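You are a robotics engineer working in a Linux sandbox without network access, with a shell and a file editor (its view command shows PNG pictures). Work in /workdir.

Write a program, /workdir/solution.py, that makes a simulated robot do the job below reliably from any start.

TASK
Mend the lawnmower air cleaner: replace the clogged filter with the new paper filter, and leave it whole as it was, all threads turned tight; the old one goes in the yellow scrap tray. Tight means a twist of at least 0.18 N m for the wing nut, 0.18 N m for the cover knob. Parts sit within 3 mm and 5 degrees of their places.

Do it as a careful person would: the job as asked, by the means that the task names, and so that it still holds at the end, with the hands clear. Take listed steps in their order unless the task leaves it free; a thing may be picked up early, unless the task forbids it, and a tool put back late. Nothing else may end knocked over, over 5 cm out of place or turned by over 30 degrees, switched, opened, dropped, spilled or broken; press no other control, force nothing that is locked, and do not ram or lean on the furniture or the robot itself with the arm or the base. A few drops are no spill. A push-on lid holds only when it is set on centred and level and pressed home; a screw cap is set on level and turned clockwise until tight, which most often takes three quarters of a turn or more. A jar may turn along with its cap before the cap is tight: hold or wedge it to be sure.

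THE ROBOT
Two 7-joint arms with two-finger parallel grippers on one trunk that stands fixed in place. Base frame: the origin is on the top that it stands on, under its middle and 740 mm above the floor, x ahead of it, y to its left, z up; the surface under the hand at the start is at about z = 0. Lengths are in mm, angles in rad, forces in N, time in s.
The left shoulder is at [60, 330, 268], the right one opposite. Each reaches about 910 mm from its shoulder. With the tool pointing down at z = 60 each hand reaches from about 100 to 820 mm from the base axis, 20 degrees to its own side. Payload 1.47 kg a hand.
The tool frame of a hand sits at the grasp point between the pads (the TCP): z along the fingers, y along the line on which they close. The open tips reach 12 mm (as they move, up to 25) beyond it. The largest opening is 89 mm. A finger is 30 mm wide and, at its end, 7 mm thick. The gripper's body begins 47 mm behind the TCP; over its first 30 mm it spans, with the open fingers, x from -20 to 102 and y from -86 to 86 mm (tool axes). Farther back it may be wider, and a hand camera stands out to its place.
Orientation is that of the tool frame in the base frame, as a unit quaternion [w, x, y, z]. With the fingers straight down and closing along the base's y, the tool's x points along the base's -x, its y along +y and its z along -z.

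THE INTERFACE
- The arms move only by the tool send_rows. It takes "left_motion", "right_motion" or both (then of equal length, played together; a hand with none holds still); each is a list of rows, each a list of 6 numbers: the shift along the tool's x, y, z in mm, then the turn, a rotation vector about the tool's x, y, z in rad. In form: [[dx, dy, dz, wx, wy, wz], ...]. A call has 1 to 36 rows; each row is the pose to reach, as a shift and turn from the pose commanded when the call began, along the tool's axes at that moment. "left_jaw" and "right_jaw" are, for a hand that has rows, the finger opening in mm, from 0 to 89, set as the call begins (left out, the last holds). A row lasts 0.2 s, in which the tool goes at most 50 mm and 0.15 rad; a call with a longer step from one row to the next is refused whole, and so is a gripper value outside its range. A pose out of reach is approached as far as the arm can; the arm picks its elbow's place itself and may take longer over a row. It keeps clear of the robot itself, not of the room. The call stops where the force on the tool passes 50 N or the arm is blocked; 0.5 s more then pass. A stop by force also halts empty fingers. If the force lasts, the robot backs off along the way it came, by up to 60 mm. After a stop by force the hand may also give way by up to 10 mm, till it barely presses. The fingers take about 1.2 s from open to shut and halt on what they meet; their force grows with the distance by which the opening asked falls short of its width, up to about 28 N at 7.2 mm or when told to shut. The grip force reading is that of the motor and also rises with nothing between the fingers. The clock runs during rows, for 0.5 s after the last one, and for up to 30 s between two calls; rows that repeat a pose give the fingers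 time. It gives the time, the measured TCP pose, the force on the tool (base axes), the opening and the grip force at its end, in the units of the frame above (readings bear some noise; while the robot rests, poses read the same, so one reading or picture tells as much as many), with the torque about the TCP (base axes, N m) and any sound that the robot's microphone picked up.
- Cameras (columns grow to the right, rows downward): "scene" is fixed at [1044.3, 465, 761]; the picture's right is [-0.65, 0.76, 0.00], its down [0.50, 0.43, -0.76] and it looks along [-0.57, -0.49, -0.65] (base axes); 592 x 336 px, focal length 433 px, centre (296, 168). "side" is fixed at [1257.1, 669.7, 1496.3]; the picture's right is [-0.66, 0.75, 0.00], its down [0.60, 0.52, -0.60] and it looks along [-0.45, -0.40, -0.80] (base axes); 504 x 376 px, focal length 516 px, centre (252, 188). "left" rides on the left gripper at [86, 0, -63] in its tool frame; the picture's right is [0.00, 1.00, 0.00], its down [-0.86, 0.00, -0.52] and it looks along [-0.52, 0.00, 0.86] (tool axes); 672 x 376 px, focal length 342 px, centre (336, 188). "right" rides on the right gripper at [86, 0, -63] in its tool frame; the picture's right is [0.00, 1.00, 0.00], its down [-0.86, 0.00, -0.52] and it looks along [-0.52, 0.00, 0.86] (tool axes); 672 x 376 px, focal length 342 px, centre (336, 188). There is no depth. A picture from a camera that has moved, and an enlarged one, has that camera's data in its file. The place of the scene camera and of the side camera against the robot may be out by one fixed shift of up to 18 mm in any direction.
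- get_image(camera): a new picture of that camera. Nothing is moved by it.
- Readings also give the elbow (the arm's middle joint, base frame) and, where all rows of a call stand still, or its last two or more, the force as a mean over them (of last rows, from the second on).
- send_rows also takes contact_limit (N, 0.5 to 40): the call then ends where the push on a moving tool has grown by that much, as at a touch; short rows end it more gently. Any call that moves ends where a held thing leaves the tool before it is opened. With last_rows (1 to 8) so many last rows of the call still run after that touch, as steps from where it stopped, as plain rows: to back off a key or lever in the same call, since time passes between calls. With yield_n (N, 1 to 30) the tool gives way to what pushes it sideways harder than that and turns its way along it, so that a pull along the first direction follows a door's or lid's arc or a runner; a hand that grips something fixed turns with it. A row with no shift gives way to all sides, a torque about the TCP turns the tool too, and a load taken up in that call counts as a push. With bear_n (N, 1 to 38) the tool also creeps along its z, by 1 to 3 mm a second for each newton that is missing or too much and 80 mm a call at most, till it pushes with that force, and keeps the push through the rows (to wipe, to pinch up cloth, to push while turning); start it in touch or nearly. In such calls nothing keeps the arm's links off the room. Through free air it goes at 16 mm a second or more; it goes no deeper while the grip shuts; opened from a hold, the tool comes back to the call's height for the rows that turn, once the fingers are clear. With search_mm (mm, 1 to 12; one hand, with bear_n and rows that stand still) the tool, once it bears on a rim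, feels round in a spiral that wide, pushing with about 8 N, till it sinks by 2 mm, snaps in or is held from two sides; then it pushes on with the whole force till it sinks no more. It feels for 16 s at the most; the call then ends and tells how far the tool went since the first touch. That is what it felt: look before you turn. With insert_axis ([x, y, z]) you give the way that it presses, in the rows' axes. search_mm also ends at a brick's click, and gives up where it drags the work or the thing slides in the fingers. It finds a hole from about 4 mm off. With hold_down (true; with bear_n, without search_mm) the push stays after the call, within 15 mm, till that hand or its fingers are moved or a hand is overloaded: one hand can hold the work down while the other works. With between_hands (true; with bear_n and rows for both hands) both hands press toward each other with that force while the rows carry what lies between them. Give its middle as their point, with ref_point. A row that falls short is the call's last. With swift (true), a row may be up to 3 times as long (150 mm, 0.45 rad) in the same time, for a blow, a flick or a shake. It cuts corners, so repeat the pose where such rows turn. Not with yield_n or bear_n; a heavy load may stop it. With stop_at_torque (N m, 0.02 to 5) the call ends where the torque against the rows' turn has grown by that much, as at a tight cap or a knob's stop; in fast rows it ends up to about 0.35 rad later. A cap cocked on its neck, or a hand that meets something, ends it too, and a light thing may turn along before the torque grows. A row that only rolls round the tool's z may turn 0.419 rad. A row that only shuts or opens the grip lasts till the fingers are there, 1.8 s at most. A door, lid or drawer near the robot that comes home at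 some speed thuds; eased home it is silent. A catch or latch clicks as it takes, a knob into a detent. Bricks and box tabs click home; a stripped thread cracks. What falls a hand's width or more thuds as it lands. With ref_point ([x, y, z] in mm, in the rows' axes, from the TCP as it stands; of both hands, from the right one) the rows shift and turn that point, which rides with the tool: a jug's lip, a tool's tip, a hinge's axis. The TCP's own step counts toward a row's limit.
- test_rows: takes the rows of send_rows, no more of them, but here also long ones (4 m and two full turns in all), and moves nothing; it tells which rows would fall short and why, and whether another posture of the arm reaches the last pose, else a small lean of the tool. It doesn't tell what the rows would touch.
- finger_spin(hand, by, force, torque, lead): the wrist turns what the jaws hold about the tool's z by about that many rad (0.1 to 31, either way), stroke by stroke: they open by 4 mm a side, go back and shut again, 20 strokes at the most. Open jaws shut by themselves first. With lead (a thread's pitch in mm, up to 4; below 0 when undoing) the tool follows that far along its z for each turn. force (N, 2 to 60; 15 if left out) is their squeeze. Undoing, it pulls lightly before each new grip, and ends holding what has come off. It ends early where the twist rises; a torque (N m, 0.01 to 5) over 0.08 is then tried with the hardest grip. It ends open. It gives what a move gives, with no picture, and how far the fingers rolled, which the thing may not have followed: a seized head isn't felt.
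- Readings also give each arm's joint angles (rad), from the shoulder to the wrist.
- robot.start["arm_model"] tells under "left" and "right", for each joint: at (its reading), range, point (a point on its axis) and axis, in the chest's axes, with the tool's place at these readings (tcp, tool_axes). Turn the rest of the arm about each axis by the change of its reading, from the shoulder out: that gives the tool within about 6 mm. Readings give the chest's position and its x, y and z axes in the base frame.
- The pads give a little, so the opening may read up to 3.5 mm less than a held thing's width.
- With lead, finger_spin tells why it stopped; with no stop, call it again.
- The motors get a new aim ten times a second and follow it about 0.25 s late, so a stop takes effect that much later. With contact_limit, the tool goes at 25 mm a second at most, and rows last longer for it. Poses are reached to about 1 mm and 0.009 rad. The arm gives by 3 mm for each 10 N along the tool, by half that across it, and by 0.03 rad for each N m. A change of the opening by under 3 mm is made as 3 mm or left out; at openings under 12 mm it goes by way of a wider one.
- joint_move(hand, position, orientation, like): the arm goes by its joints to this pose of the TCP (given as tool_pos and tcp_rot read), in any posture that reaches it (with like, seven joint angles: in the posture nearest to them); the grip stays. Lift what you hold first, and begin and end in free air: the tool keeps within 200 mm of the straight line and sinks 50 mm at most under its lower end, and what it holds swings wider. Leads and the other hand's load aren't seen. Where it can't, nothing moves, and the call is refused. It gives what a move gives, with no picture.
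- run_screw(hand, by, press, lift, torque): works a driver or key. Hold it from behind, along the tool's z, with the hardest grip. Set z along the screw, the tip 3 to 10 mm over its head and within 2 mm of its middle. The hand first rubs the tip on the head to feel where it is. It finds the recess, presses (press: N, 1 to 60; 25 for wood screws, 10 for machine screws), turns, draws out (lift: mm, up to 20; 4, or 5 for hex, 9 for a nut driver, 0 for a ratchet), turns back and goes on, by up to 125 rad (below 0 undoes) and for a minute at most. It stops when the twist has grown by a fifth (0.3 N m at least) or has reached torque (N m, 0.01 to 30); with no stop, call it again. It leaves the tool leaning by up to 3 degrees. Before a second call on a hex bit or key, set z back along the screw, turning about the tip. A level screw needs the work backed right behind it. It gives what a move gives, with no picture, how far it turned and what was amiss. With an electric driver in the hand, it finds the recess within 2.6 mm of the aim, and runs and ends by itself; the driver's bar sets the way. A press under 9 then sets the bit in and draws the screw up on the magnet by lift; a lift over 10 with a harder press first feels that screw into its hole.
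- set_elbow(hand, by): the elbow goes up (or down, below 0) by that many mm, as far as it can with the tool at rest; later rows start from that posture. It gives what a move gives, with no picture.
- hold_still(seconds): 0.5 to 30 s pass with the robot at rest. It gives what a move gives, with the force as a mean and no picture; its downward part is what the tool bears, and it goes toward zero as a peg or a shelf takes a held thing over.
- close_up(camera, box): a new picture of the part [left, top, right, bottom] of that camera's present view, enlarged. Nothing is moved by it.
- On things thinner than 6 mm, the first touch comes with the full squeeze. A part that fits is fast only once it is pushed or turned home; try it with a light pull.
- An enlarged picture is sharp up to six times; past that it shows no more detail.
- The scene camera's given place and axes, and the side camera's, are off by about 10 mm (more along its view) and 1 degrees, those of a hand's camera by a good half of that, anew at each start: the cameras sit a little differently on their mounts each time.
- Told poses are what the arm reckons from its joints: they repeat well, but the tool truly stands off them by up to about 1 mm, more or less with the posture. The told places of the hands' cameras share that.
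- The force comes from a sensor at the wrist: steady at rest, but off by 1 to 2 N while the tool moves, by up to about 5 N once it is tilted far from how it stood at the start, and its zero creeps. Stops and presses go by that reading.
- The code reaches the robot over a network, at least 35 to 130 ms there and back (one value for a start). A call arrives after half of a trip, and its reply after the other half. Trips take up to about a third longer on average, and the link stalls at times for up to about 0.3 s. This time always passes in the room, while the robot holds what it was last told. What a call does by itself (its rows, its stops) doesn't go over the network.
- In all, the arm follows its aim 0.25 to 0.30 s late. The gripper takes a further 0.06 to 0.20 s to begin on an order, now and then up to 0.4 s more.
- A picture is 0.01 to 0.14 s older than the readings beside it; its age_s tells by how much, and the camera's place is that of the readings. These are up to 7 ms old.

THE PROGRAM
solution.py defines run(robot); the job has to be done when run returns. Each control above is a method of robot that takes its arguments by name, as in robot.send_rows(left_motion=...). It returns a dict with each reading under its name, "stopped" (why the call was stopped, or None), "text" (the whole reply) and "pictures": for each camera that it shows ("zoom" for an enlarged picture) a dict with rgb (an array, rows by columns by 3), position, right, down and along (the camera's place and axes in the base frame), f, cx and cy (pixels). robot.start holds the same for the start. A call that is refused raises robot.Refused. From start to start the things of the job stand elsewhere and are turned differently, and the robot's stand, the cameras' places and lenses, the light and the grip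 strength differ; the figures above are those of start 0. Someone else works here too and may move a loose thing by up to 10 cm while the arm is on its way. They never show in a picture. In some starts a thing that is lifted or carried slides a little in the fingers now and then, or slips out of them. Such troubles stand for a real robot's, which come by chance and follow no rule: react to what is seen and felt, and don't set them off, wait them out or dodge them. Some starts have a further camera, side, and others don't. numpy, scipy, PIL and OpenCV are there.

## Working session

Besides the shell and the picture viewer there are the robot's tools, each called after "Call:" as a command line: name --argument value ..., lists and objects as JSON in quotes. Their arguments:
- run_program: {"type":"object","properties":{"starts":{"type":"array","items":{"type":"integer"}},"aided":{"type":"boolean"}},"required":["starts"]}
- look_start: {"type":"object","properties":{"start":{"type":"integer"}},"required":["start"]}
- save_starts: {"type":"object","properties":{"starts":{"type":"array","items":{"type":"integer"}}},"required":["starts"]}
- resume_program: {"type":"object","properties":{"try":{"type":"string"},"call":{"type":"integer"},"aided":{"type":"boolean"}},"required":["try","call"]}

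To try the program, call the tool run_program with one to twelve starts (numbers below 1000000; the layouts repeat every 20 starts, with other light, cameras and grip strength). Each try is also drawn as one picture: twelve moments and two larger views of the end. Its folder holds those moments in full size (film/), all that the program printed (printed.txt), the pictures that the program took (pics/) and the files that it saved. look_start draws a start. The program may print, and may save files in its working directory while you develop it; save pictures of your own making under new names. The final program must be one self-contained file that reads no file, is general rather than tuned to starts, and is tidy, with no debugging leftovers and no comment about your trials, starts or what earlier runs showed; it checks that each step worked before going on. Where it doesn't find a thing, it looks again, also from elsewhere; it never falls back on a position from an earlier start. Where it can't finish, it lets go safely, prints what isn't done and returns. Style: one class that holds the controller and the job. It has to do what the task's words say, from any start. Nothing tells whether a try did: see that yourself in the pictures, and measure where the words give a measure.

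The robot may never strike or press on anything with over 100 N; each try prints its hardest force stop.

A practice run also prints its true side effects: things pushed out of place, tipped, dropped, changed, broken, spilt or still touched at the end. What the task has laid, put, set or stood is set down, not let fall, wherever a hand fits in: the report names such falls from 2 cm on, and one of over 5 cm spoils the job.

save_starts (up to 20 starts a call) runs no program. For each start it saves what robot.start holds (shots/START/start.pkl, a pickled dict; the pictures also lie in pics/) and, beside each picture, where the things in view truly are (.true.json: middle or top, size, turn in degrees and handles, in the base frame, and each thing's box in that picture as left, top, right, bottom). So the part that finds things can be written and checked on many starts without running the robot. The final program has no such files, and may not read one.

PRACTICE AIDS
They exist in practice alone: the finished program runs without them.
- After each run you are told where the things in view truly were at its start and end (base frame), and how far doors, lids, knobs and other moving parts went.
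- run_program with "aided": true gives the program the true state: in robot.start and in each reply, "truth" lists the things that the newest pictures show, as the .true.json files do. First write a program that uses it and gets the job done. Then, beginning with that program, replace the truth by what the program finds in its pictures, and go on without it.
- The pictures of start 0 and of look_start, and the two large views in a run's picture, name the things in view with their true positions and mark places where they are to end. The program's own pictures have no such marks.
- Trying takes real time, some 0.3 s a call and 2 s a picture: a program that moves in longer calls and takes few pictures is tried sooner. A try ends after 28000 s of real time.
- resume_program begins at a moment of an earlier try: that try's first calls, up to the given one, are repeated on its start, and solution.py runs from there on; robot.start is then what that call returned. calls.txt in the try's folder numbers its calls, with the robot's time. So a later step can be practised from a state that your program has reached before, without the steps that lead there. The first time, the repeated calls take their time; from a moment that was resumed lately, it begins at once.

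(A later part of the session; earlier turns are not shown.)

```bash
cd /workdir && tail -22 runs/016_start13/trace.txt | cut -c1-330; echo; tail -14 runs/016_start2/trace.txt | cut -c1-300
```

```text
38 107.5 send_rows _run_module_as_main/_run_code/unscrew [189.1 -47.2 184.3] q7 2.135 F [3.9, 1.5, -3.2] Tz -0.02 w 32.8 g 27.9 knob  in-hand [-1. -1. 17.] tilt 0 yaw 47.0  
39 111.7 send_rows _run_module_as_main/_run_code/unscrew [187.6 -48.4 184.5] q7 -2.361 F [0.1, 0.2, -0.3] Tz 0.01 w 48.0 g 0.0 None   
40 113.2 send_rows _run_code/unscrew/shut/jaws [187.8 -47.7 184.4] q7 -2.36 F [0.8, 3.0, 0.9] Tz 0.0 w 33.5 g 27.8 None   
41 117.1 send_rows _run_module_as_main/_run_code/unscrew [189.3 -47.  185. ] q7 2.143 F [3.8, 2.3, -2.2] Tz -0.03 w 33.2 g 27.5 knob  in-hand [-2. -1. 17.] tilt 0 yaw -48.0  
42 121.4 send_rows _run_module_as_main/_run_code/unscrew [188.5 -48.  185.4] q7 -2.356 F [0.6, 0.1, -0.1] Tz 0.0 w 47.5 g 0.0 None   
43 123.5 send_rows _run_code/unscrew/shut/jaws [188.  -47.9 185.1] q7 -2.353 F [1.0, 0.7, -0.2] Tz 0.0 w 34.0 g 27.9 None   
44 127.3 send_rows _run_module_as_main/_run_code/unscrew [189.1 -47.4 185.5] q7 2.129 F [3.7, 1.4, -4.5] Tz -0.03 w 34.0 g 28.0 knob  in-hand [-1. -1. 17.] tilt 0 yaw -144.0  
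45 131.6 send_rows _run_module_as_main/_run_code/unscrew [187.8 -48.5 186.8] q7 -2.354 F [-0.1, 0.6, 0.0] Tz 0.01 w 48.0 g 0.0 None   
46 133.1 send_rows _run_code/unscrew/shut/jaws [188.2 -48.  187.2] q7 -2.351 F [0.5, 2.6, 0.7] Tz 0.01 w 34.0 g 27.5 None   
47 137.0 send_rows _run_module_as_main/_run_code/unscrew [188.6 -47.8 189.2] q7 2.142 F [2.8, 2.1, -0.3] Tz 0.0 w 34.0 g 28.1 knob  in-hand [-1. -0. 19.] tilt 0 yaw 120.0  
48 138.9 send_rows _run_module_as_main/_run_code/unscrew/slide [188.3 -47.8 195.9] q7 2.126 F [0.3, 0.7, 0.0] Tz 0.0 w 34.0 g 27.9 knob  in-hand [-0. -0. 19.] tilt 0 yaw 119.0  
49 140.1 send_rows _run_code/unscrew/draw_off/slide [188.3 -48.3 210.9] q7 2.119 F [0.0, 0.3, -0.5] Tz 0.0 w 34.0 g 27.8 knob  in-hand [ 0. -0. 19.] tilt 0 yaw 119.0  
50 147.1 send_rows _run_code/set_down/hop/travel [ 300.9 -219.8   46.6] q7 -0.445 F [0.0, 0.1, -0.1] Tz 0.0 w 34.0 g 27.8 knob  in-hand [-0.  1. 20.] tilt 0 yaw -53.0  
51 148.9 send_rows _run_module_as_main/_run_code/set_down/slide [ 300.3 -220.1   28.7] q7 -0.435 F [-0.3, 0.1, 0.3] Tz 0.0 w 34.0 g 27.5 knob  in-hand [-1.  1. 19.] tilt 0 yaw -53.0 stopped in row 6 (left hand): the force on the tool changed by as much as was asked; the commanded pose now lies on the row's line, as far along as 
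52 150.2 send_rows _run_code/set_down/release/jaws [ 300.4 -220.    28.7] q7 -0.435 F [0.0, 0.4, -0.3] Tz 0.0 w 48.0 g 0.2 knob  in-hand [-1.  1. 19.] tilt 0 yaw -53.0  
53 151.5 send_rows _run_module_as_main/_run_code/set_down/travel [ 300.6 -219.2   99.1] q7 -0.482 F [0.0, 0.4, -0.2] Tz 0.0 w 48.0 g 0.1 None   
55 154.5 send_rows take_off/view_carb/hop/travel [176.9 -14.7 227.3] q7 -0.309 F [-0.1, 0.6, -0.1] Tz 0.0 w 48.0 g 0.1 None   
57 156.1 send_rows _run_module_as_main/_run_code/take_off/travel [187.3 -48.3 208.8] q7 -0.229 F [-0.1, 0.6, 0.0] Tz 0.0 w 68.0 g 0.0 None   
58 158.8 send_rows _run_module_as_main/_run_code/take_off/slide [187.8 -48.7 160.2] q7 -0.185 F [0.0, 0.5, -0.3] Tz 0.0 w 68.0 g 0.0 None   
59 160.8 send_rows _run_code/take_off/shut/jaws [187.9 -48.7 160.3] q7 -0.185 F [0.0, 0.1, -0.4] Tz 0.0 w 48.0 g 27.6 None   
60 166.1 send_rows _run_code/take_off/draw_off/slide [188.  -48.9 272.1] q7 -0.243 F [0.2, 0.3, -0.7] Tz 0.0 w 48.0 g 27.6 cover  in-hand [-1.  1. 47.] tilt 0 yaw -90.0  
61 169.2 send_rows _run_code/set_down/hop/travel [280.4  86.4 276.7] q7 -1.943 F [0.2, 0.5, 0.0] Tz 0.0 w 17.5 g 1.4 cover  in-hand [-47.  38. 236.] tilt 0 yaw -126.0 stopped in row 13 (left hand): the held thing left the tool; the commanded pose is now the measured one ['heard: thud']

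130 320.7 send_rows _run_module_as_main/_run_code/pick/travel [ 235.4 -147.3   86.6] q7 -0.431 F [0.6, 0.2, -0.1] Tz 0.0 w 78.0 g 0.0 None   
131 322.8 send_rows _run_module_as_main/_run_code/pick/slide [ 234.7 -147.    52.8] q7 -0.429 F [0.0, 0.0, 0.0] Tz 0.0 w 78.0 g 0.0 None   
132 324.8 send_rows _run_code/pick/shut/jaws [ 234.7 -147.1   52.8] q7 -0.428 F [-0.1, 0.2, 0.4] Tz 0.0 w 54.4 g 26.9 None   
133 326.1 send_rows _run_module_as_main/_run_code/pick/travel [ 235.1 -146.8   83. ] q7 -0.424 F [0.2, 0.1, -0.4] Tz -0.01 w 54.4 g 27.4 new filter  in-hand [ 0. -1. 27.] tilt 0 yaw 63.0  
134 330.1 send_rows mount/view_carb/hop/travel [144.5  78.9 246.3] q7 -0.321 F [0.1, -0.2, 0.0] Tz -0.01 w 54.4 g 26.7 new filter  in-hand [-0. -0. 26.] tilt 0 yaw 95.0  
136 331.8 send_rows _run_module_as_main/_run_code/mount/travel [150.9 112.6 228.3] q7 -0.187 F [0.1, -0.1, -0.4] Tz -0.01 w 54.4 g 27.5 new filter  in-hand [ 0. -1. 27.] tilt 0 yaw 95.0  
138 336.8 send_rows _run_module_as_main/_run_code/mount/slide [151.4 112.1 130.8] q7 -0.253 F [0.5, 0.3, 1.1] Tz 0.0 w 54.4 g 26.8 new filter  in-hand [ 1. -1. 27.] tilt 0 yaw 95.0 stopped in row 21 (right hand): the force on the tool changed by as much as was asked; the commanded pose now lies on t
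139 338.2 send_rows _run_code/mount/release/jaws [151.4 112.1 130.7] q7 -0.253 F [0.3, 0.0, 0.2] Tz -0.01 w 77.5 g 0.0 new filter  in-hand [ 1. -1. 27.] tilt 0 yaw 95.0  
140 339.7 send_rows _run_module_as_main/_run_code/mount/travel [150.7 112.6 227.9] q7 -0.183 F [0.3, 0.1, -0.2] Tz -0.02 w 77.5 g 0.1 None   
141 343.4 send_rows _run_code/pick/hop/travel [310.5 229.8  93. ] q7 -1.143 F [0.1, 0.1, 0.3] Tz -0.01 w 45.6 g 0.1 None   
144 345.1 send_rows _run_module_as_main/_run_code/pick/travel [308.6 230.6  49.2] q7 -0.794 F [0.0, 0.2, 0.3] Tz 0.0 w 45.6 g 0.0 None   
   MOVED nut [309. 231.   7.] [251. 260.   7.]
145 346.8 send_rows _run_module_as_main/_run_code/pick/slide [309.9 230.8  26.8] q7 -0.777 F [0.3, 0.1, 0.2] Tz -0.01 w 45.6 g 0.1 None   
146 348.2 send_rows _run_code/pick/shut/jaws [309.8 230.8  26.9] q7 -0.777 F [0.2, 0.1, 0.1] Tz -0.01 w 0.0 g 21.1 None   
```

View /workdir/runs/016_start13/film.png

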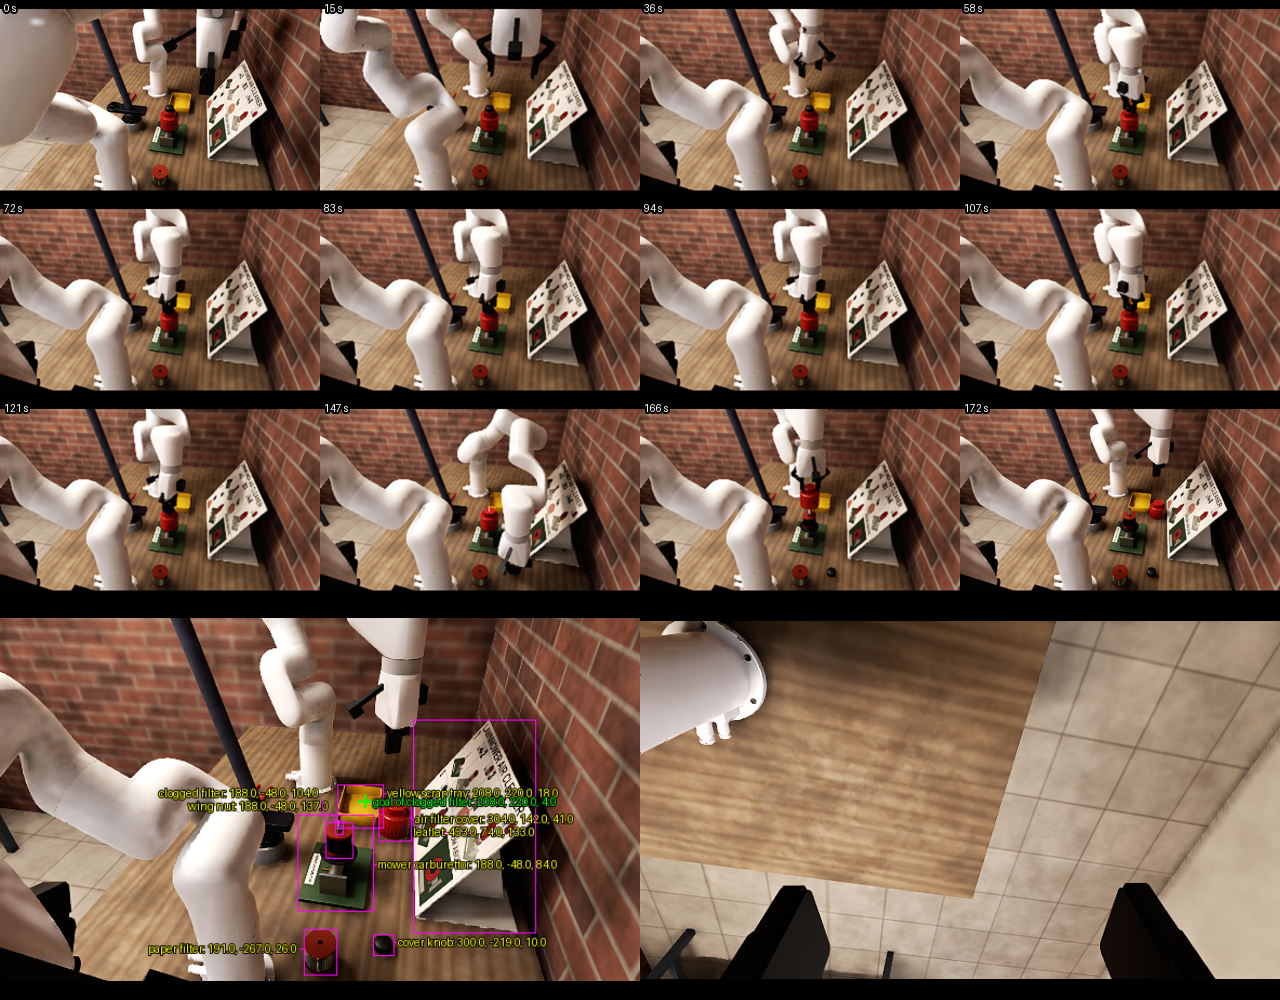

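```bash
cd /workdir; ls -la --time-style=full-iso runs/016_start*/ | head -50; sed -n 1,16p runs/016_start2/trace.txt | cut -c1-220; sed -n 56,122p runs/016_start2/trace.txt | cut -c1-220 | sed 's/_run_module_as_main\///; s/_run_code\///'
```

```text
runs/016_start0/:
total 9864
drwxr-xr-x  4 agent agent    4096 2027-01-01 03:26:32.090494951 +0000 .
drwxr-xr-x 20 agent agent    4096 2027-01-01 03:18:39.542475020 +0000 ..
-rw-r--r--  1 agent agent    2473 1970-01-01 00:00:00.000000000 +0000 calls.txt
drwxr-xr-x  2 agent agent    4096 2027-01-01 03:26:31.990494947 +0000 film
-rw-r--r--  1 agent agent 1751282 1970-01-01 00:00:00.000000000 +0000 film.png
drwxr-xr-x  2 agent agent    4096 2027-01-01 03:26:13.899955799 +0000 pics
-rw-r--r--  1 agent agent 8280174 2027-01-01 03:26:13.922494185 +0000 pics.pkl
-rw-r--r--  1 agent agent     338 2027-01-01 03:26:13.914494185 +0000 printed.txt
-rw-r--r--  1 agent agent   23443 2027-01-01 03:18:38.797413825 +0000 solution.py
-rw-r--r--  1 agent agent   15330 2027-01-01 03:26:10.447895920 +0000 trace.txt

runs/016_start13/:
total 7472
drwxr-xr-x  4 agent agent    4096 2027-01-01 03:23:13.278486566 +0000 .
drwxr-xr-x 20 agent agent    4096 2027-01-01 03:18:39.542475020 +0000 ..
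-rw-r--r--  1 agent agent    1321 1970-01-01 00:00:00.000000000 +0000 calls.txt
drwxr-xr-x  2 agent agent    4096 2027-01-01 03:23:13.250486565 +0000 film
-rw-r--r--  1 agent agent 1696130 1970-01-01 00:00:00.000000000 +0000 film.png
drwxr-xr-x  2 agent agent    4096 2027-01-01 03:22:59.726485994 +0000 pics
-rw-r--r--  1 agent agent 5892882 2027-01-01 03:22:59.747436191 +0000 pics.pkl
-rw-r--r--  1 agent agent     467 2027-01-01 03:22:59.742485995 +0000 printed.txt
-rw-r--r--  1 agent agent   23443 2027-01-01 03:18:39.547335011 +0000 solution.py
-rw-r--r--  1 agent agent    7860 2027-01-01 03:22:56.612415728 +0000 trace.txt

runs/016_start2/:
total 12656
drwxr-xr-x  4 agent agent     4096 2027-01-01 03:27:39.442497792 +0000 .
drwxr-xr-x 20 agent agent     4096 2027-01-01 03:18:39.542475020 +0000 ..
-rw-r--r--  1 agent agent     3154 1970-01-01 00:00:00.000000000 +0000 calls.txt
drwxr-xr-x  2 agent agent     4096 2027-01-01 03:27:39.378497789 +0000 film
-rw-r--r--  1 agent agent  1571279 1970-01-01 00:00:00.000000000 +0000 film.png
drwxr-xr-x  2 agent agent     4096 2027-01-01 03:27:19.614634512 +0000 pics
-rw-r--r--  1 agent agent 11311506 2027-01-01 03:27:19.666496958 +0000 pics.pkl
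-rw-r--r--  1 agent agent      502 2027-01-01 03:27:19.658496958 +0000 printed.txt
-rw-r--r--  1 agent agent    23443 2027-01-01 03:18:38.901667309 +0000 solution.py
-rw-r--r--  1 agent agent    18991 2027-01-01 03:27:16.154496810 +0000 trace.txt
1 7.7 send_rows _run_module_as_main/_run_code/travel [ 377.6 -104.4  408.9] q7 -2.471 F [0.2, -0.1, 0.0] Tz 0.0 w 88.8 g 0.0 None   
2 15.4 send_rows _run_module_as_main/_run_code/travel [ 269.6 -249.9  430.2] q7 1.539 F [0.5, 0.0, -0.2] Tz 0.0 w 88.8 g 0.0 None   
5 19.5 send_rows _run_module_as_main/_run_code/stow/travel [ 269.8 -249.8  430.4] q7 1.538 F [0.5, 0.0, -0.2] Tz 0.0 w 88.8 g 0.1 None   
6 23.6 send_rows _run_module_as_main/_run_code/hop/travel [150.2 112.4 250.6] q7 1.468 F [0.4, 0.0, 0.1] Tz 0.0 w 88.8 g 0.0 None   
8 26.6 send_rows _run_module_as_main/_run_code/hop/travel [157.8  70.2 235.1] q7 0.337 F [0.2, 0.2, 0.2] Tz 0.02 w 88.8 g 0.0 None   
10 30.2 send_rows _run_module_as_main/_run_code/hop/travel [123.7  47.4 299.5] q7 -0.838 F [0.5, 0.0, 0.2] Tz 0.0 w 88.8 g 0.0 None   
12 33.5 send_rows _run_module_as_main/_run_code/hop/travel [150.7  82.4 234.4] q7 -1.887 F [0.4, 0.3, -0.1] Tz 0.01 w 88.8 g 0.1 None   
14 36.9 send_rows _run_module_as_main/_run_code/hop/travel [155.   68.2 250.6] q7 -0.469 F [0.6, 0.0, 0.4] Tz 0.01 w 88.8 g 0.1 None   
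16 38.5 send_rows unscrew/view_carb/hop/travel [143.3  78.  227.9] q7 -0.162 F [0.5, -0.3, 0.3] Tz 0.01 w 88.8 g 0.0 None   
18 43.2 send_rows _run_module_as_main/_run_code/unscrew/travel [150.3 112.7 208.6] q7 2.189 F [1.1, 0.0, 0.0] Tz 0.01 w 48.4 g 0.2 None   
19 45.0 send_rows _run_module_as_main/_run_code/unscrew/slide [150.2 112.5 180.8] q7 2.279 F [0.6, 0.0, 0.2] Tz 0.01 w 48.4 g 0.1 None   
20 46.5 send_rows _run_code/unscrew/shut/jaws [151.4 113.5 181.1] q7 2.279 F [2.0, -0.3, 3.0] Tz 0.25 w 33.6 g 27.8 None   
21 52.4 send_rows _run_module_as_main/_run_code/unscrew [150.9 112.6 181.7] q7 -2.321 F [1.1, -0.1, -2.6] Tz 0.04 w 32.9 g 28.2 knob  in-hand [-0.  0. 18.] tilt 0 yaw 106.0  
22 57.0 send_rows _run_module_as_main/_run_code/unscrew [150.3 113.  181.1] q7 2.276 F [0.6, -0.2, 0.1] Tz 0.01 w 48.0 g 0.2 None   
23 58.5 send_rows _run_code/unscrew/shut/jaws [151.7 113.3 181.1] q7 2.278 F [2.5, 2.0, 0.0] Tz 0.0 w 33.6 g 28.3 None   
24 62.3 send_rows _run_module_as_main/_run_code/unscrew [151.9 113.1 181.9] q7 -2.313 F [4.4, 4.0, -5.8] Tz -0.01 w 33.6 g 27.3 knob  in-hand [ 1.  0. 17.] tilt 0 yaw 10.0  
69 177.2 send_rows unscrew/shut/jaws [150.6 112.6 156.1] q7 0.935 F [0.2, 1.5, 0.5] Tz 0.02 w 16.1 g 27.7 None   
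70 181.0 send_rows unscrew [152.5 112.6 156.5] q7 -1.192 F [4.6, 2.2, -5.9] Tz -0.02 w 15.1 g 27.3 nut  in-hand [ 2.  0. 19.] tilt 0 yaw -31.0  
71 184.5 send_rows unscrew [150.4 112.2 157.2] q7 1.627 F [0.5, -0.1, 0.0] Tz 0.0 w 46.0 g 0.0 None   
72 186.2 send_rows unscrew/shut/jaws [150.7 113.1 157.6] q7 1.627 F [0.9, 2.8, 1.8] Tz -0.01 w 15.1 g 28.0 None   
73 189.2 send_rows unscrew [152.3 112.7 158.2] q7 -1.199 F [3.8, 2.3, -2.0] Tz -0.03 w 15.1 g 27.5 nut  in-hand [ 1. -0. 20.] tilt 0 yaw 149.0  
74 192.8 send_rows unscrew [150.8 112.1 157.4] q7 1.618 F [0.6, -0.2, 0.0] Tz 0.0 w 46.0 g 0.1 None   
75 194.5 send_rows unscrew/shut/jaws [151.4 113.  157.5] q7 1.621 F [1.1, 2.6, -0.2] Tz -0.01 w 15.1 g 27.5 None   
76 197.6 send_rows unscrew [151.9 112.8 158.1] q7 -1.213 F [3.4, 5.3, -7.7] Tz -0.03 w 15.1 g 28.2 nut  in-hand [ 1. -0. 19.] tilt 0 yaw -30.0  
77 201.0 send_rows unscrew [150.5 112.3 157.9] q7 1.621 F [0.4, 0.2, 0.0] Tz 0.0 w 46.0 g 0.0 None   
78 202.7 send_rows unscrew/shut/jaws [150.7 113.3 158.2] q7 1.62 F [1.0, 2.6, -0.3] Tz 0.01 w 15.1 g 27.5 None   
79 205.7 send_rows unscrew [152.6 112.7 158.9] q7 -1.213 F [3.8, 1.2, -5.2] Tz -0.02 w 15.1 g 28.7 nut  in-hand [ 2. -0. 20.] tilt 0 yaw 149.0  
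80 209.2 send_rows unscrew [151.  111.9 158.5] q7 1.62 F [0.5, -0.2, 0.2] Tz -0.01 w 46.0 g 0.1 None   
81 210.8 send_rows unscrew/shut/jaws [151.2 113.2 159.3] q7 1.616 F [1.0, 3.1, 0.1] Tz 0.0 w 15.1 g 27.8 None   
82 213.9 send_rows unscrew [152.  112.8 159.8] q7 -1.227 F [3.1, 4.7, -3.6] Tz -0.03 w 15.1 g 27.9 nut  in-hand [ 1. -0. 20.] tilt 0 yaw -31.0  
83 217.4 send_rows unscrew [151.  112.1 159.5] q7 1.625 F [0.3, -0.1, 0.2] Tz -0.01 w 46.0 g 0.1 None   
84 219.0 send_rows unscrew/shut/jaws [150.9 113.2 160. ] q7 1.623 F [1.1, 2.8, 0.0] Tz 0.01 w 15.1 g 27.8 None   
85 222.1 send_rows unscrew [152.3 112.8 160.5] q7 -1.234 F [4.1, 2.2, -2.4] Tz -0.03 w 15.1 g 27.8 nut  in-hand [ 1. -0. 19.] tilt 0 yaw 149.0  
86 225.5 send_rows unscrew [151.5 112.5 159.6] q7 1.621 F [0.2, -0.3, 0.1] Tz 0.0 w 46.0 g 0.2 None   
87 227.2 send_rows unscrew/shut/jaws [151.3 113.  159.8] q7 1.62 F [0.9, 2.2, 0.0] Tz 0.01 w 15.1 g 28.0 None   
88 230.2 send_rows unscrew [151.8 112.6 160.4] q7 -1.244 F [2.8, 6.5, -7.2] Tz -0.03 w 15.1 g 28.6 nut  in-hand [ 1.  0. 19.] tilt 0 yaw -30.0  
89 233.7 send_rows unscrew [151.2 112.  160.1] q7 1.611 F [0.3, -0.3, -0.2] Tz 0.0 w 46.0 g 0.0 None   
90 235.3 send_rows unscrew/shut/jaws [151.5 113.1 160.4] q7 1.613 F [0.9, 2.9, -0.2] Tz 0.01 w 15.1 g 27.7 None   
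91 238.4 send_rows unscrew [152.  112.6 160.9] q7 -1.251 F [2.9, 6.0, -7.9] Tz -0.03 w 15.1 g 27.8 nut  in-hand [ 1.  0. 19.] tilt 0 yaw 150.0  
92 242.0 send_rows unscrew [151.3 112.5 161.2] q7 1.62 F [0.3, -0.3, -0.1] Tz 0.0 w 46.0 g 0.0 None   
93 243.7 send_rows unscrew/shut/jaws [150.8 113.1 161. ] q7 1.618 F [1.1, 2.1, -0.1] Tz 0.03 w 15.1 g 28.1 None   
94 246.7 send_rows unscrew [152.3 113.  161.8] q7 -1.267 F [4.4, 3.1, -5.9] Tz -0.01 w 15.1 g 28.3 nut  in-hand [ 1. -0. 20.] tilt 0 yaw -30.0  
95 250.2 send_rows unscrew [151.3 111.9 161.4] q7 1.609 F [0.6, -0.2, 0.1] Tz -0.01 w 46.0 g 0.0 None   
96 251.8 send_rows unscrew/shut/jaws [151.1 113.1 161.2] q7 1.613 F [1.2, 2.8, -0.1] Tz -0.01 w 15.1 g 27.4 None   
97 254.9 send_rows unscrew [151.9 112.9 161.8] q7 -1.265 F [2.5, 3.3, -6.4] Tz -0.04 w 15.1 g 28.4 nut  in-hand [ 1. -0. 19.] tilt 0 yaw 149.0  
98 258.5 send_rows unscrew [151.  112.6 161.8] q7 1.614 F [0.6, -0.1, 0.1] Tz 0.0 w 46.4 g 0.2 None   
99 260.1 send_rows unscrew/shut/jaws [151.1 113.1 162. ] q7 1.614 F [1.4, 2.6, -0.1] Tz 0.02 w 15.1 g 27.9 None   
100 263.2 send_rows unscrew [152.1 112.7 162.5] q7 -1.271 F [2.7, 4.2, -6.1] Tz -0.01 w 15.1 g 28.0 nut  in-hand [ 1. -0. 18.] tilt 0 yaw -30.0  
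101 266.6 send_rows unscrew [151.  112.6 162.9] q7 1.618 F [0.5, -0.2, 0.0] Tz -0.01 w 46.4 g 0.0 None   
102 268.3 send_rows unscrew/shut/jaws [150.9 113.  163. ] q7 1.613 F [0.9, 1.4, 0.2] Tz 0.01 w 15.1 g 28.0 None   
103 271.4 send_rows unscrew [152.3 112.7 163.6] q7 -1.281 F [4.4, 3.5, -5.7] Tz -0.03 w 15.1 g 28.0 nut  in-hand [ 1. -0. 20.] tilt 0 yaw 150.0  
104 274.9 send_rows unscrew [150.5 112.1 163. ] q7 1.616 F [0.4, -0.1, 0.3] Tz 0.0 w 46.0 g 0.0 None   
105 276.5 send_rows unscrew/shut/jaws [151.2 113.  163.3] q7 1.607 F [0.8, 2.4, -0.1] Tz -0.01 w 15.1 g 28.1 None   
106 279.6 send_rows unscrew [150.5 112.8 165.8] q7 -1.279 F [0.4, -0.2, -0.2] Tz -0.01 w 15.1 g 28.4 nut  in-hand [ 0.  0. 19.] tilt 0 yaw -31.0  
107 280.6 send_rows unscrew/slide [150.8 112.5 172.6] q7 -1.283 F [0.6, -0.1, 0.1] Tz -0.01 w 15.1 g 27.8 nut  in-hand [ 1.  0. 19.] tilt 0 yaw -31.0  
108 282.9 send_rows unscrew/draw_off/slide [150.8 112.3 209.7] q7 -1.286 F [0.2, -0.1, -0.3] Tz -0.01 w 15.1 g 27.9 nut  in-hand [ 1. -0. 19.] tilt 0 yaw -31.0  
109 286.9 send_rows set_down/hop/travel [309.4 230.5  46.1] q7 -1.166 F [0.3, -0.2, 0.1] Tz -0.01 w 15.1 g 28.0 nut  in-hand [ 1.  0. 19.] tilt 0 yaw -41.0  
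110 288.8 send_rows set_down/slide [309.6 230.4  26. ] q7 -1.157 F [0.7, 0.1, 0.5] Tz 0.0 w 15.1 g 28.2 nut  in-hand [ 1.  0. 19.] tilt 0 yaw -42.0 stopped in row 6 (right hand): the force o
111 290.2 send_rows set_down/release/jaws [309.6 230.4  25.9] q7 -1.157 F [0.7, -0.1, 0.2] Tz 0.0 w 46.0 g 0.1 nut  in-hand [ 1.  0. 19.] tilt 0 yaw -42.0  
112 291.5 send_rows set_down/travel [309.4 229.6  93.6] q7 -1.201 F [0.5, -0.2, 0.0] Tz 0.0 w 46.0 g 0.0 None   
115 295.4 send_rows take_off/view_carb/hop/travel [143.8  78.3 227.9] q7 -0.281 F [0.2, 0.4, -0.1] Tz -0.01 w 46.0 g 0.0 None   
117 297.0 send_rows take_off/travel [150.6 112.6 207.9] q7 -0.12 F [0.2, 0.3, 0.2] Tz 0.0 w 74.0 g 0.0 None   
118 300.6 send_rows take_off/slide [150.9 112.6 134.7] q7 0.195 F [0.4, 0.0, 0.4] Tz 0.0 w 74.0 g 0.1 None   
119 302.7 send_rows take_off/shut/jaws [151.1 112.6 134.8] q7 0.195 F [0.4, 0.0, 0.6] Tz 0.0 w 54.8 g 27.1 None   
120 307.7 send_rows take_off/draw_off/slide [150.5 112.5 241.3] q7 -0.164 F [0.4, 0.0, -0.4] Tz -0.01 w 54.8 g 27.0 old filter  in-hand [ 1. -1. 31.] tilt 0 yaw -151.0  
121 310.8 send_rows hop/travel [301.  -21.7 186.4] q7 -0.232 F [0.1, 0.1, -0.1] Tz 0.0 w 54.8 g 26.7 old filter  in-hand [ 1. -0. 30.] tilt 0 yaw -177.0  
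123 312.9 send_rows set_down/hop/travel [300.8 -20.9  81.5] q7 0.01 F [0.3, 0.1, -0.6] Tz 0.0 w 54.8 g 26.9 old filter  in-hand [ 1. -0. 31.] tilt 0 yaw -177.0  
124 314.8 send_rows set_down/slide [301.3 -20.7  60.8] q7 0.129 F [0.2, 0.3, 0.7] Tz -0.01 w 54.8 g 27.2 old filter  in-hand [ 0. -1. 31.] tilt 0 yaw -177.0 stopped in row 6 (right hand): th
125 316.0 send_rows set_down/release/jaws [301.3 -20.8  60.8] q7 0.129 F [0.2, 0.3, 0.2] Tz -0.01 w 74.0 g 0.0 old filter  in-hand [ 0. -1. 31.] tilt 0 yaw -177.0  
126 317.3 send_rows set_down/travel [300.7 -21.  136.6] q7 -0.194 F [0.2, 0.1, -0.3] Tz -0.01 w 74.0 g 0.1 None   
128 319.3 send_rows pick/hop/travel [ 235.2 -147.8  132.1] q7 -0.419 F [0.6, -0.1, 0.0] Tz 0.0 w 78.0 g 0.0 None   
130 320.7 send_rows pick/travel [ 235.4 -147.3   86.6] q7 -0.431 F [0.6, 0.2, -0.1] Tz 0.0 w 78.0 g 0.0 None   
131 322.8 send_rows pick/slide [ 234.7 -147.    52.8] q7 -0.429 F [0.0, 0.0, 0.0] Tz 0.0 w 78.0 g 0.0 None   
132 324.8 send_rows pick/shut/jaws [ 234.7 -147.1   52.8] q7 -0.428 F [-0.1, 0.2, 0.4] Tz 0.0 w 54.4 g 26.9 None   
133 326.1 send_rows pick/travel [ 235.1 -146.8   83. ] q7 -0.424 F [0.2, 0.1, -0.4] Tz -0.01 w 54.4 g 27.4 new filter  in-hand [ 0. -1. 27.] tilt 0 yaw 63.0  
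134 330.1 send_rows mount/view_carb/hop/travel [144.5  78.9 246.3] q7 -0.321 F [0.1, -0.2, 0.0] Tz -0.01 w 54.4 g 26.7 new filter  in-hand [-0. -0. 26.] tilt 0 yaw 95.0  
136 331.8 send_rows mount/travel [150.9 112.6 228.3] q7 -0.187 F [0.1, -0.1, -0.4] Tz -0.01 w 54.4 g 27.5 new filter  in-hand [ 0. -1. 27.] tilt 0 yaw 95.0  
138 336.8 send_rows mount/slide [151.4 112.1 130.8] q7 -0.253 F [0.5, 0.3, 1.1] Tz 0.0 w 54.4 g 26.8 new filter  in-hand [ 1. -1. 27.] tilt 0 yaw 95.0 stopped in row 21 (right hand): the for
139 338.2 send_rows mount/release/jaws [151.4 112.1 130.7] q7 -0.253 F [0.3, 0.0, 0.2] Tz -0.01 w 77.5 g 0.0 new filter  in-hand [ 1. -1. 27.] tilt 0 yaw 95.0  
140 339.7 send_rows mount/travel [150.7 112.6 227.9] q7 -0.183 F [0.3, 0.1, -0.2] Tz -0.02 w 77.5 g 0.1 None   
141 343.4 send_rows pick/hop/travel [310.5 229.8  93. ] q7 -1.143 F [0.1, 0.1, 0.3] Tz -0.01 w 45.6 g 0.1 None   
144 345.1 send_rows pick/travel [308.6 230.6  49.2] q7 -0.794 F [0.0, 0.2, 0.3] Tz 0.0 w 45.6 g 0.0 None   
   MOVED nut [309. 231.   7.] [251. 260.   7.]
```

```bash
cd /workdir && cat > ds.py <<'EOF'
import pickle,glob,numpy as np,cv2,sys
def load(run):
    d=pickle.load(open(sorted(glob.glob(f'runs/{run}/pics.pkl'))[-1],'rb'))
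    for e in d: e['pic']['rgb']=cv2.imdecode(e['pic']['rgb'],1)
    return d
def sheet(ims,cols=4,w=448,out='v.png',tags=None):
    h=int(w*376/672); rows=(len(ims)+cols-1)//cols
    m=np.zeros((rows*h,cols*w,3),'u1')
    for i,im in enumerate(ims):
        t=cv2.resize(np.ascontiguousarray(im),(w,h),interpolation=cv2.INTER_AREA)
        if tags: cv2.putText(t,tags[i],(3,14),0,0.45,(0,255,255),1,cv2.LINE_AA)
        m[(i//cols)*h:(i//cols+1)*h,(i%cols)*w:(i%cols+1)*w]=t
    cv2.imwrite(out,m[...,::-1])
if __name__=='__main__':
    d=load(sys.argv[1]); pats=sys.argv[4:]
    d=[e for e in d if not pats or any(p in e['tag'] for p in pats)]
    sheet([e['pic']['rgb'] for e in d],int(sys.argv[2]),int(sys.argv[3]),tags=[f"{e['n']} {e['tag'][-24:]}" for e in d])
EOF
python3 ds.py 016_start2 5 380
```

```text
(no output)
```

View /workdir/v.png

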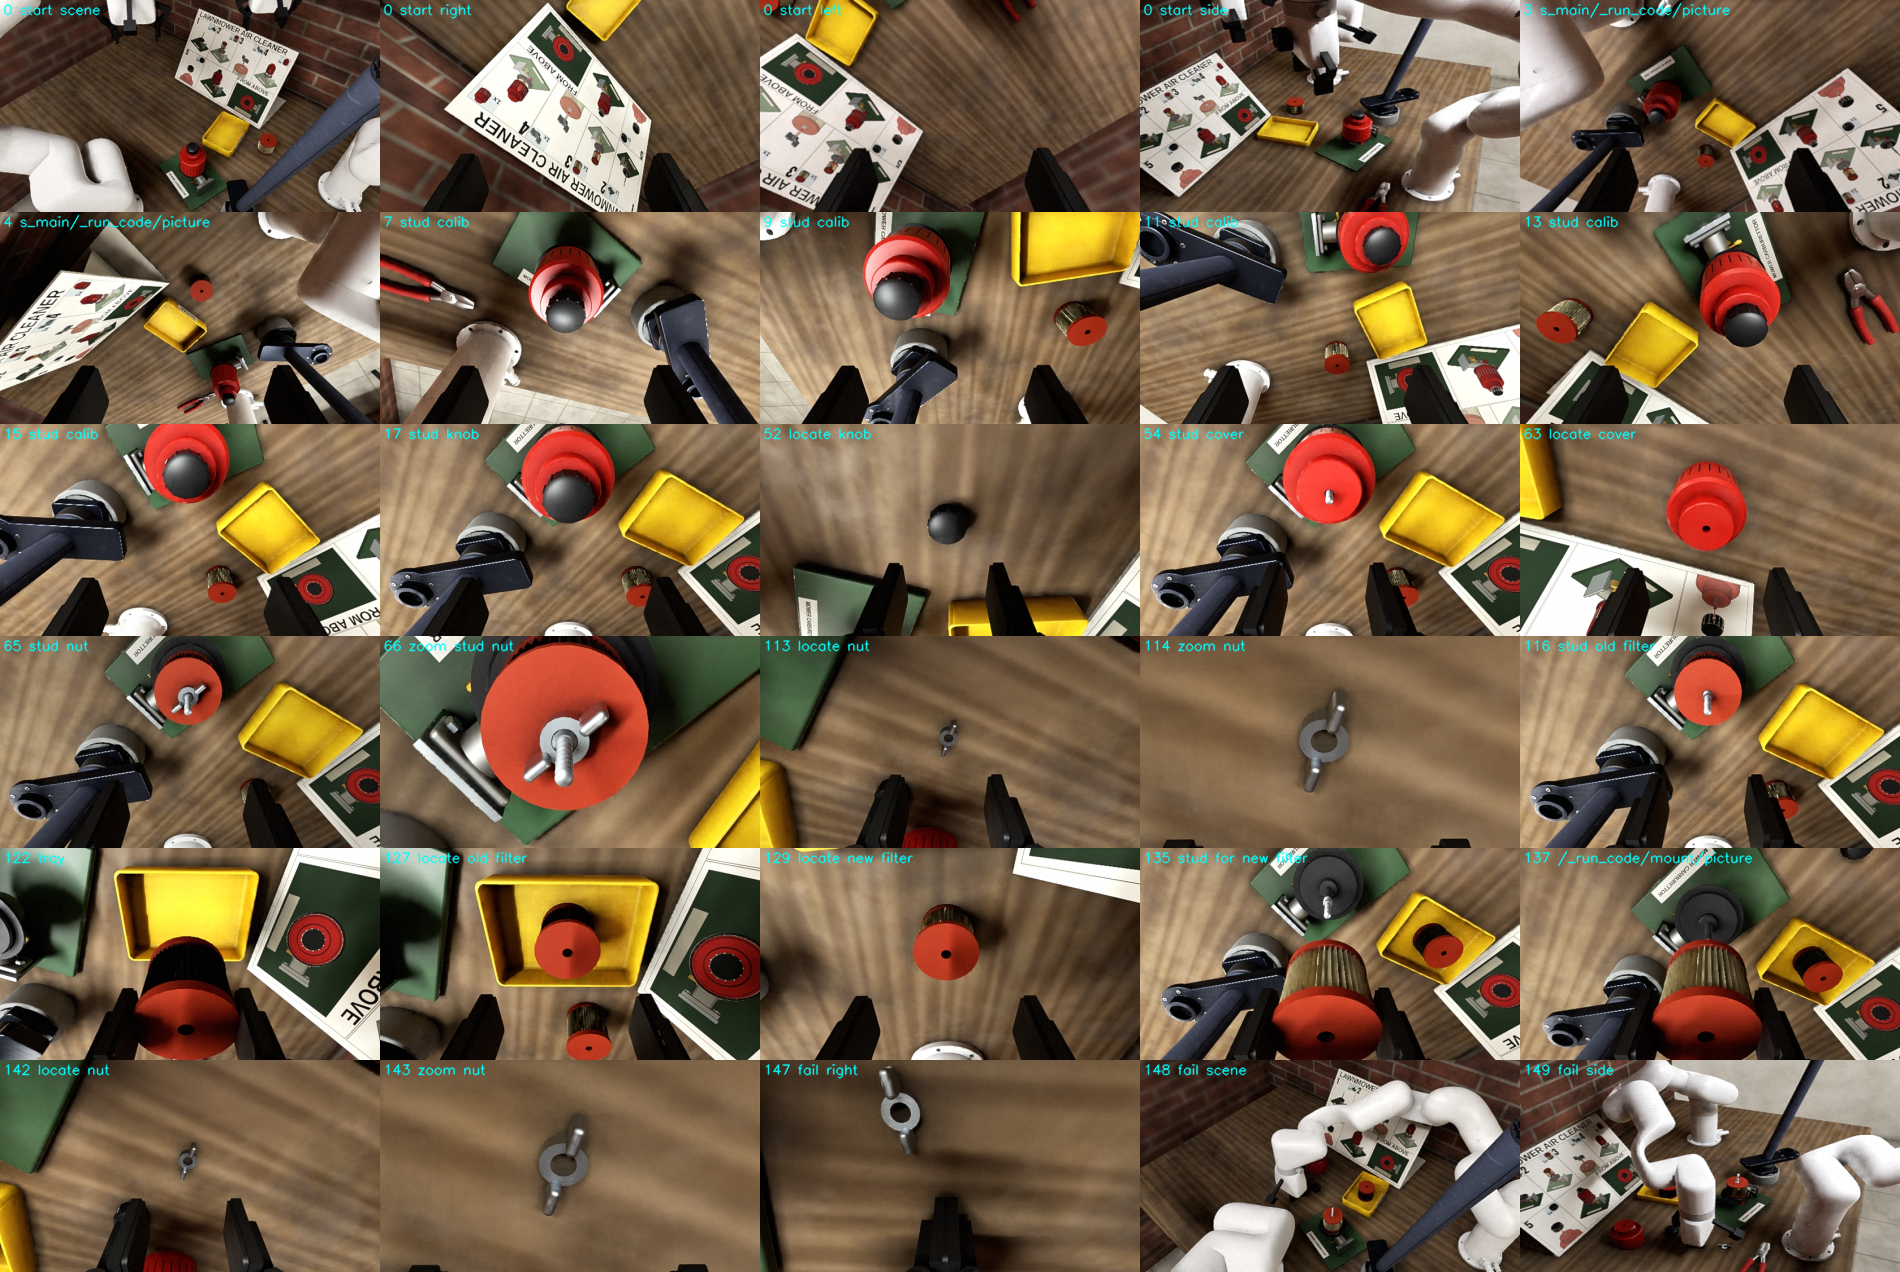

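```bash
cd /workdir && python3 - <<'EOF'
import ds,pickle
d=ds.load('016_start2')
for k,v in d[-1]['truth'].items(): print(k,v)
s=pickle.load(open('shots/0/start.pkl','rb'))
print(s['arm_model']['right']['range'], s['arm_model']['left']['range'])
print(s.keys()); print({k:(v if k!='rgb' else v.shape) for k,v in s['pictures']['right'].items()})
import json,glob,numpy as np
for i in range(20):
    T={}
    for f in glob.glob(f'shots/{i}/pics/*.true.json'):
        j=json.load(open(f)); j=j if isinstance(j,list) else j.get('things',j)
        for t in j: T.setdefault(t['name'],t)
    g=lambda n:(T[n].get('centre') or T[n].get('top'))[:2] if n in T else None
    r=lambda p:None if p is None else (int(np.hypot(p[0]-60,p[1]-330)),int(np.hypot(p[0]-60,p[1]+330)))
    print(i,'carb',g('mower carburettor'),r(g('mower carburettor')),'filter',g('paper filter'),r(g('paper filter')),'tray',g('yellow scrap tray'),r(g('yellow scrap tray')),'leaf',g('leaflet'),T.get('leaflet',{}).get('yaw'),'side' in pickle.load(open(f'shots/{i}/start.pkl','rb'))['pictures'])
EOF
```

```text
carb {'name': 'mower carburettor', 'centre': [151.0, 113.0, 84.0], 'size': [190.0, 140.0, 168.0], 'yaw': -151.0, 'tilt': 0, 'foot_top_z': [0.0, 168.0]}
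new filter {'name': 'paper filter', 'centre': [151.0, 113.0, 104.0], 'size': [56.0, 56.0, 52.0], 'yaw': 95.0, 'tilt': 0, 'foot_top_z': [78.0, 130.0]}
cover {'name': 'air filter cover', 'centre': [459.0, 141.0, 41.0], 'size': [77.0, 77.0, 82.0], 'yaw': -77.0, 'tilt': 0, 'foot_top_z': [0.0, 82.0]}
knob {'name': 'cover knob', 'centre': [350.0, 151.0, 10.0], 'size': [34.0, 34.0, 19.0], 'yaw': -106.0, 'tilt': 0, 'foot_top_z': [0.0, 19.0]}
tray {'name': 'yellow scrap tray', 'centre': [301.0, -21.0, 18.0], 'size': [150.0, 110.0, 35.0], 'yaw': -39.0, 'tilt': 0, 'foot_top_z': [0.0, 35.0]}
leaflet {'name': 'leaflet', 'centre': [537.0, -75.0, 133.0], 'size': [420.0, 193.0, 265.0], 'yaw': -137.0, 'tilt': 0, 'foot_top_z': [0.0, 265.0]}
nut {'name': 'wing nut', 'centre': [251.0, 260.0, 7.0], 'size': [34.0, 16.0, 14.0], 'yaw': -33.0, 'tilt': 0, 'foot_top_z': [0.0, 14.0]}
old filter {'name': 'clogged filter', 'centre': [301.0, -20.0, 30.0], 'size': [56.0, 56.0, 52.0], 'yaw': -177.0, 'tilt': 0, 'foot_top_z': [4.0, 56.0]}
[[-3.05433, 3.05433], [-2.02458, 2.05949], [-3.05433, 3.05433], [-0.05236, 3.15905], [-3.05433, 3.05433], [-1.65806, 3.10669], [-3.05433, 3.05433]] [[-3.05433, 3.05433], [-2.02458, 2.05949], [-3.05433, 3.05433], [-0.05236, 3.15905], [-3.05433, 3.05433], [-1.65806, 3.10669], [-3.05433, 3.05433]]
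dict_keys(['stopped', 'text', 'time', 'left_tool_pos', 'left_tcp_rot', 'left_wrist_force', 'left_ft_torque', 'left_gripper_width', 'left_finger_force', 'left_joint angles', 'left_elbow', 'right_tool_pos', 'right_tcp_rot', 'right_wrist_force', 'right_ft_torque', 'right_gripper_width', 'right_finger_force', 'right_joint angles', 'right_elbow', 'chest position', 'chest axes', 'pictures', 'arm_model'])
{'position': array([ 264.6, -174.8,  420.4]), 'right': array([-0.0025,  1.    , -0.0026]), 'down': array([0.8567, 0.0036, 0.5159]), 'along': array([ 0.5159, -0.0009, -0.8567]), 'f': 342.5, 'cx': 336.0, 'cy': 188.0, 'age_s': 0.019, 'rgb': (376, 672, 3)}
0 carb [591.0, -50.0] (652, 600) filter [389.0, 72.0] (418, 519) tray [820.0, -108.0] (877, 791) leaf [600.0, -311.0] -178.0 True
1 carb [357.0, 60.0] (401, 490) filter [386.0, -177.0] (602, 360) tray [458.0, 270.0] (402, 720) leaf None None True
2 carb [151.0, 113.0] (235, 452) filter [235.0, -147.0] (508, 253) tray [301.0, -21.0] (425, 391) leaf [537.0, -75.0] -137.0 True
3 carb [427.0, 38.0] (468, 519) filter [487.0, -269.0] (735, 431) tray [458.0, 270.0] (402, 720) leaf None None True
4 carb [213.0, -43.0] (403, 325) filter [316.0, -229.0] (614, 275) tray [358.0, 170.0] (338, 582) leaf [560.0, 113.0] -93.0 True
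5 carb [605.0, -64.0] (672, 606) filter [408.0, 71.0] (433, 530) tray [820.0, -108.0] (877, 791) leaf None None True
6 carb [612.0, 73.0] (608, 683) filter [444.0, 65.0] (466, 550) tray [820.0, -108.0] (877, 791) leaf [560.0, -316.0] -172.0 True
7 carb [332.0, -43.0] (461, 395) filter [400.0, -203.0] (632, 362) tray [458.0, 270.0] (402, 720) leaf None None True
8 carb [337.0, -6.0] (435, 426) filter [189.0, -177.0] (523, 200) tray [515.0, 150.0] (489, 661) leaf [586.0, -74.0] -138.0 True
9 carb [248.0, -37.0] (412, 348) filter [359.0, -242.0] (645, 311) tray [358.0, 170.0] (338, 582) leaf [555.0, -86.0] -92.0 True
10 carb [182.0, -15.0] (365, 337) filter [349.0, -254.0] (651, 298) tray [358.0, 170.0] (338, 582) leaf [563.0, 83.0] -87.0 True
11 carb [153.0, -97.0] (437, 250) filter [283.0, -300.0] (668, 225) tray [258.0, 220.0] (226, 584) leaf [485.0, 45.0] -97.0 True
12 carb [228.0, 14.0] (357, 382) filter [248.0, -196.0] (558, 230) tray [515.0, 150.0] (489, 661) leaf [627.0, -33.0] -130.0 True
13 carb [188.0, -48.0] (399, 309) filter [191.0, -267.0] (611, 145) tray [208.0, 220.0] (184, 569) leaf [453.0, 74.0] -89.0 True
14 carb [198.0, 15.0] (343, 371) filter [169.0, -169.0] (510, 194) tray [258.0, 220.0] (226, 584) leaf [504.0, 34.0] -89.0 True
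15 carb [301.0, 45.0] (373, 445) filter [222.0, -199.0] (553, 208) tray [515.0, 150.0] (489, 661) leaf [592.0, -81.0] -140.0 True
16 carb [207.0, 41.0] (324, 399) filter [260.0, -195.0] (561, 241) tray [515.0, 150.0] (489, 661) leaf [564.0, -156.0] -135.0 True
17 carb [240.0, -51.0] (421, 332) filter [388.0, -162.0] (591, 368) tray [358.0, 170.0] (338, 582) leaf [595.0, -64.0] -93.0 True
18 carb [218.0, -23.0] (386, 345) filter [267.0, -190.0] (559, 249) tray [358.0, 170.0] (338, 582) leaf [554.0, 15.0] -83.0 True
19 carb [260.0, 61.0] (335, 439) filter [203.0, -181.0] (530, 206) tray [515.0, 150.0] (489, 661) leaf [574.0, -105.0] -130.0 True
```

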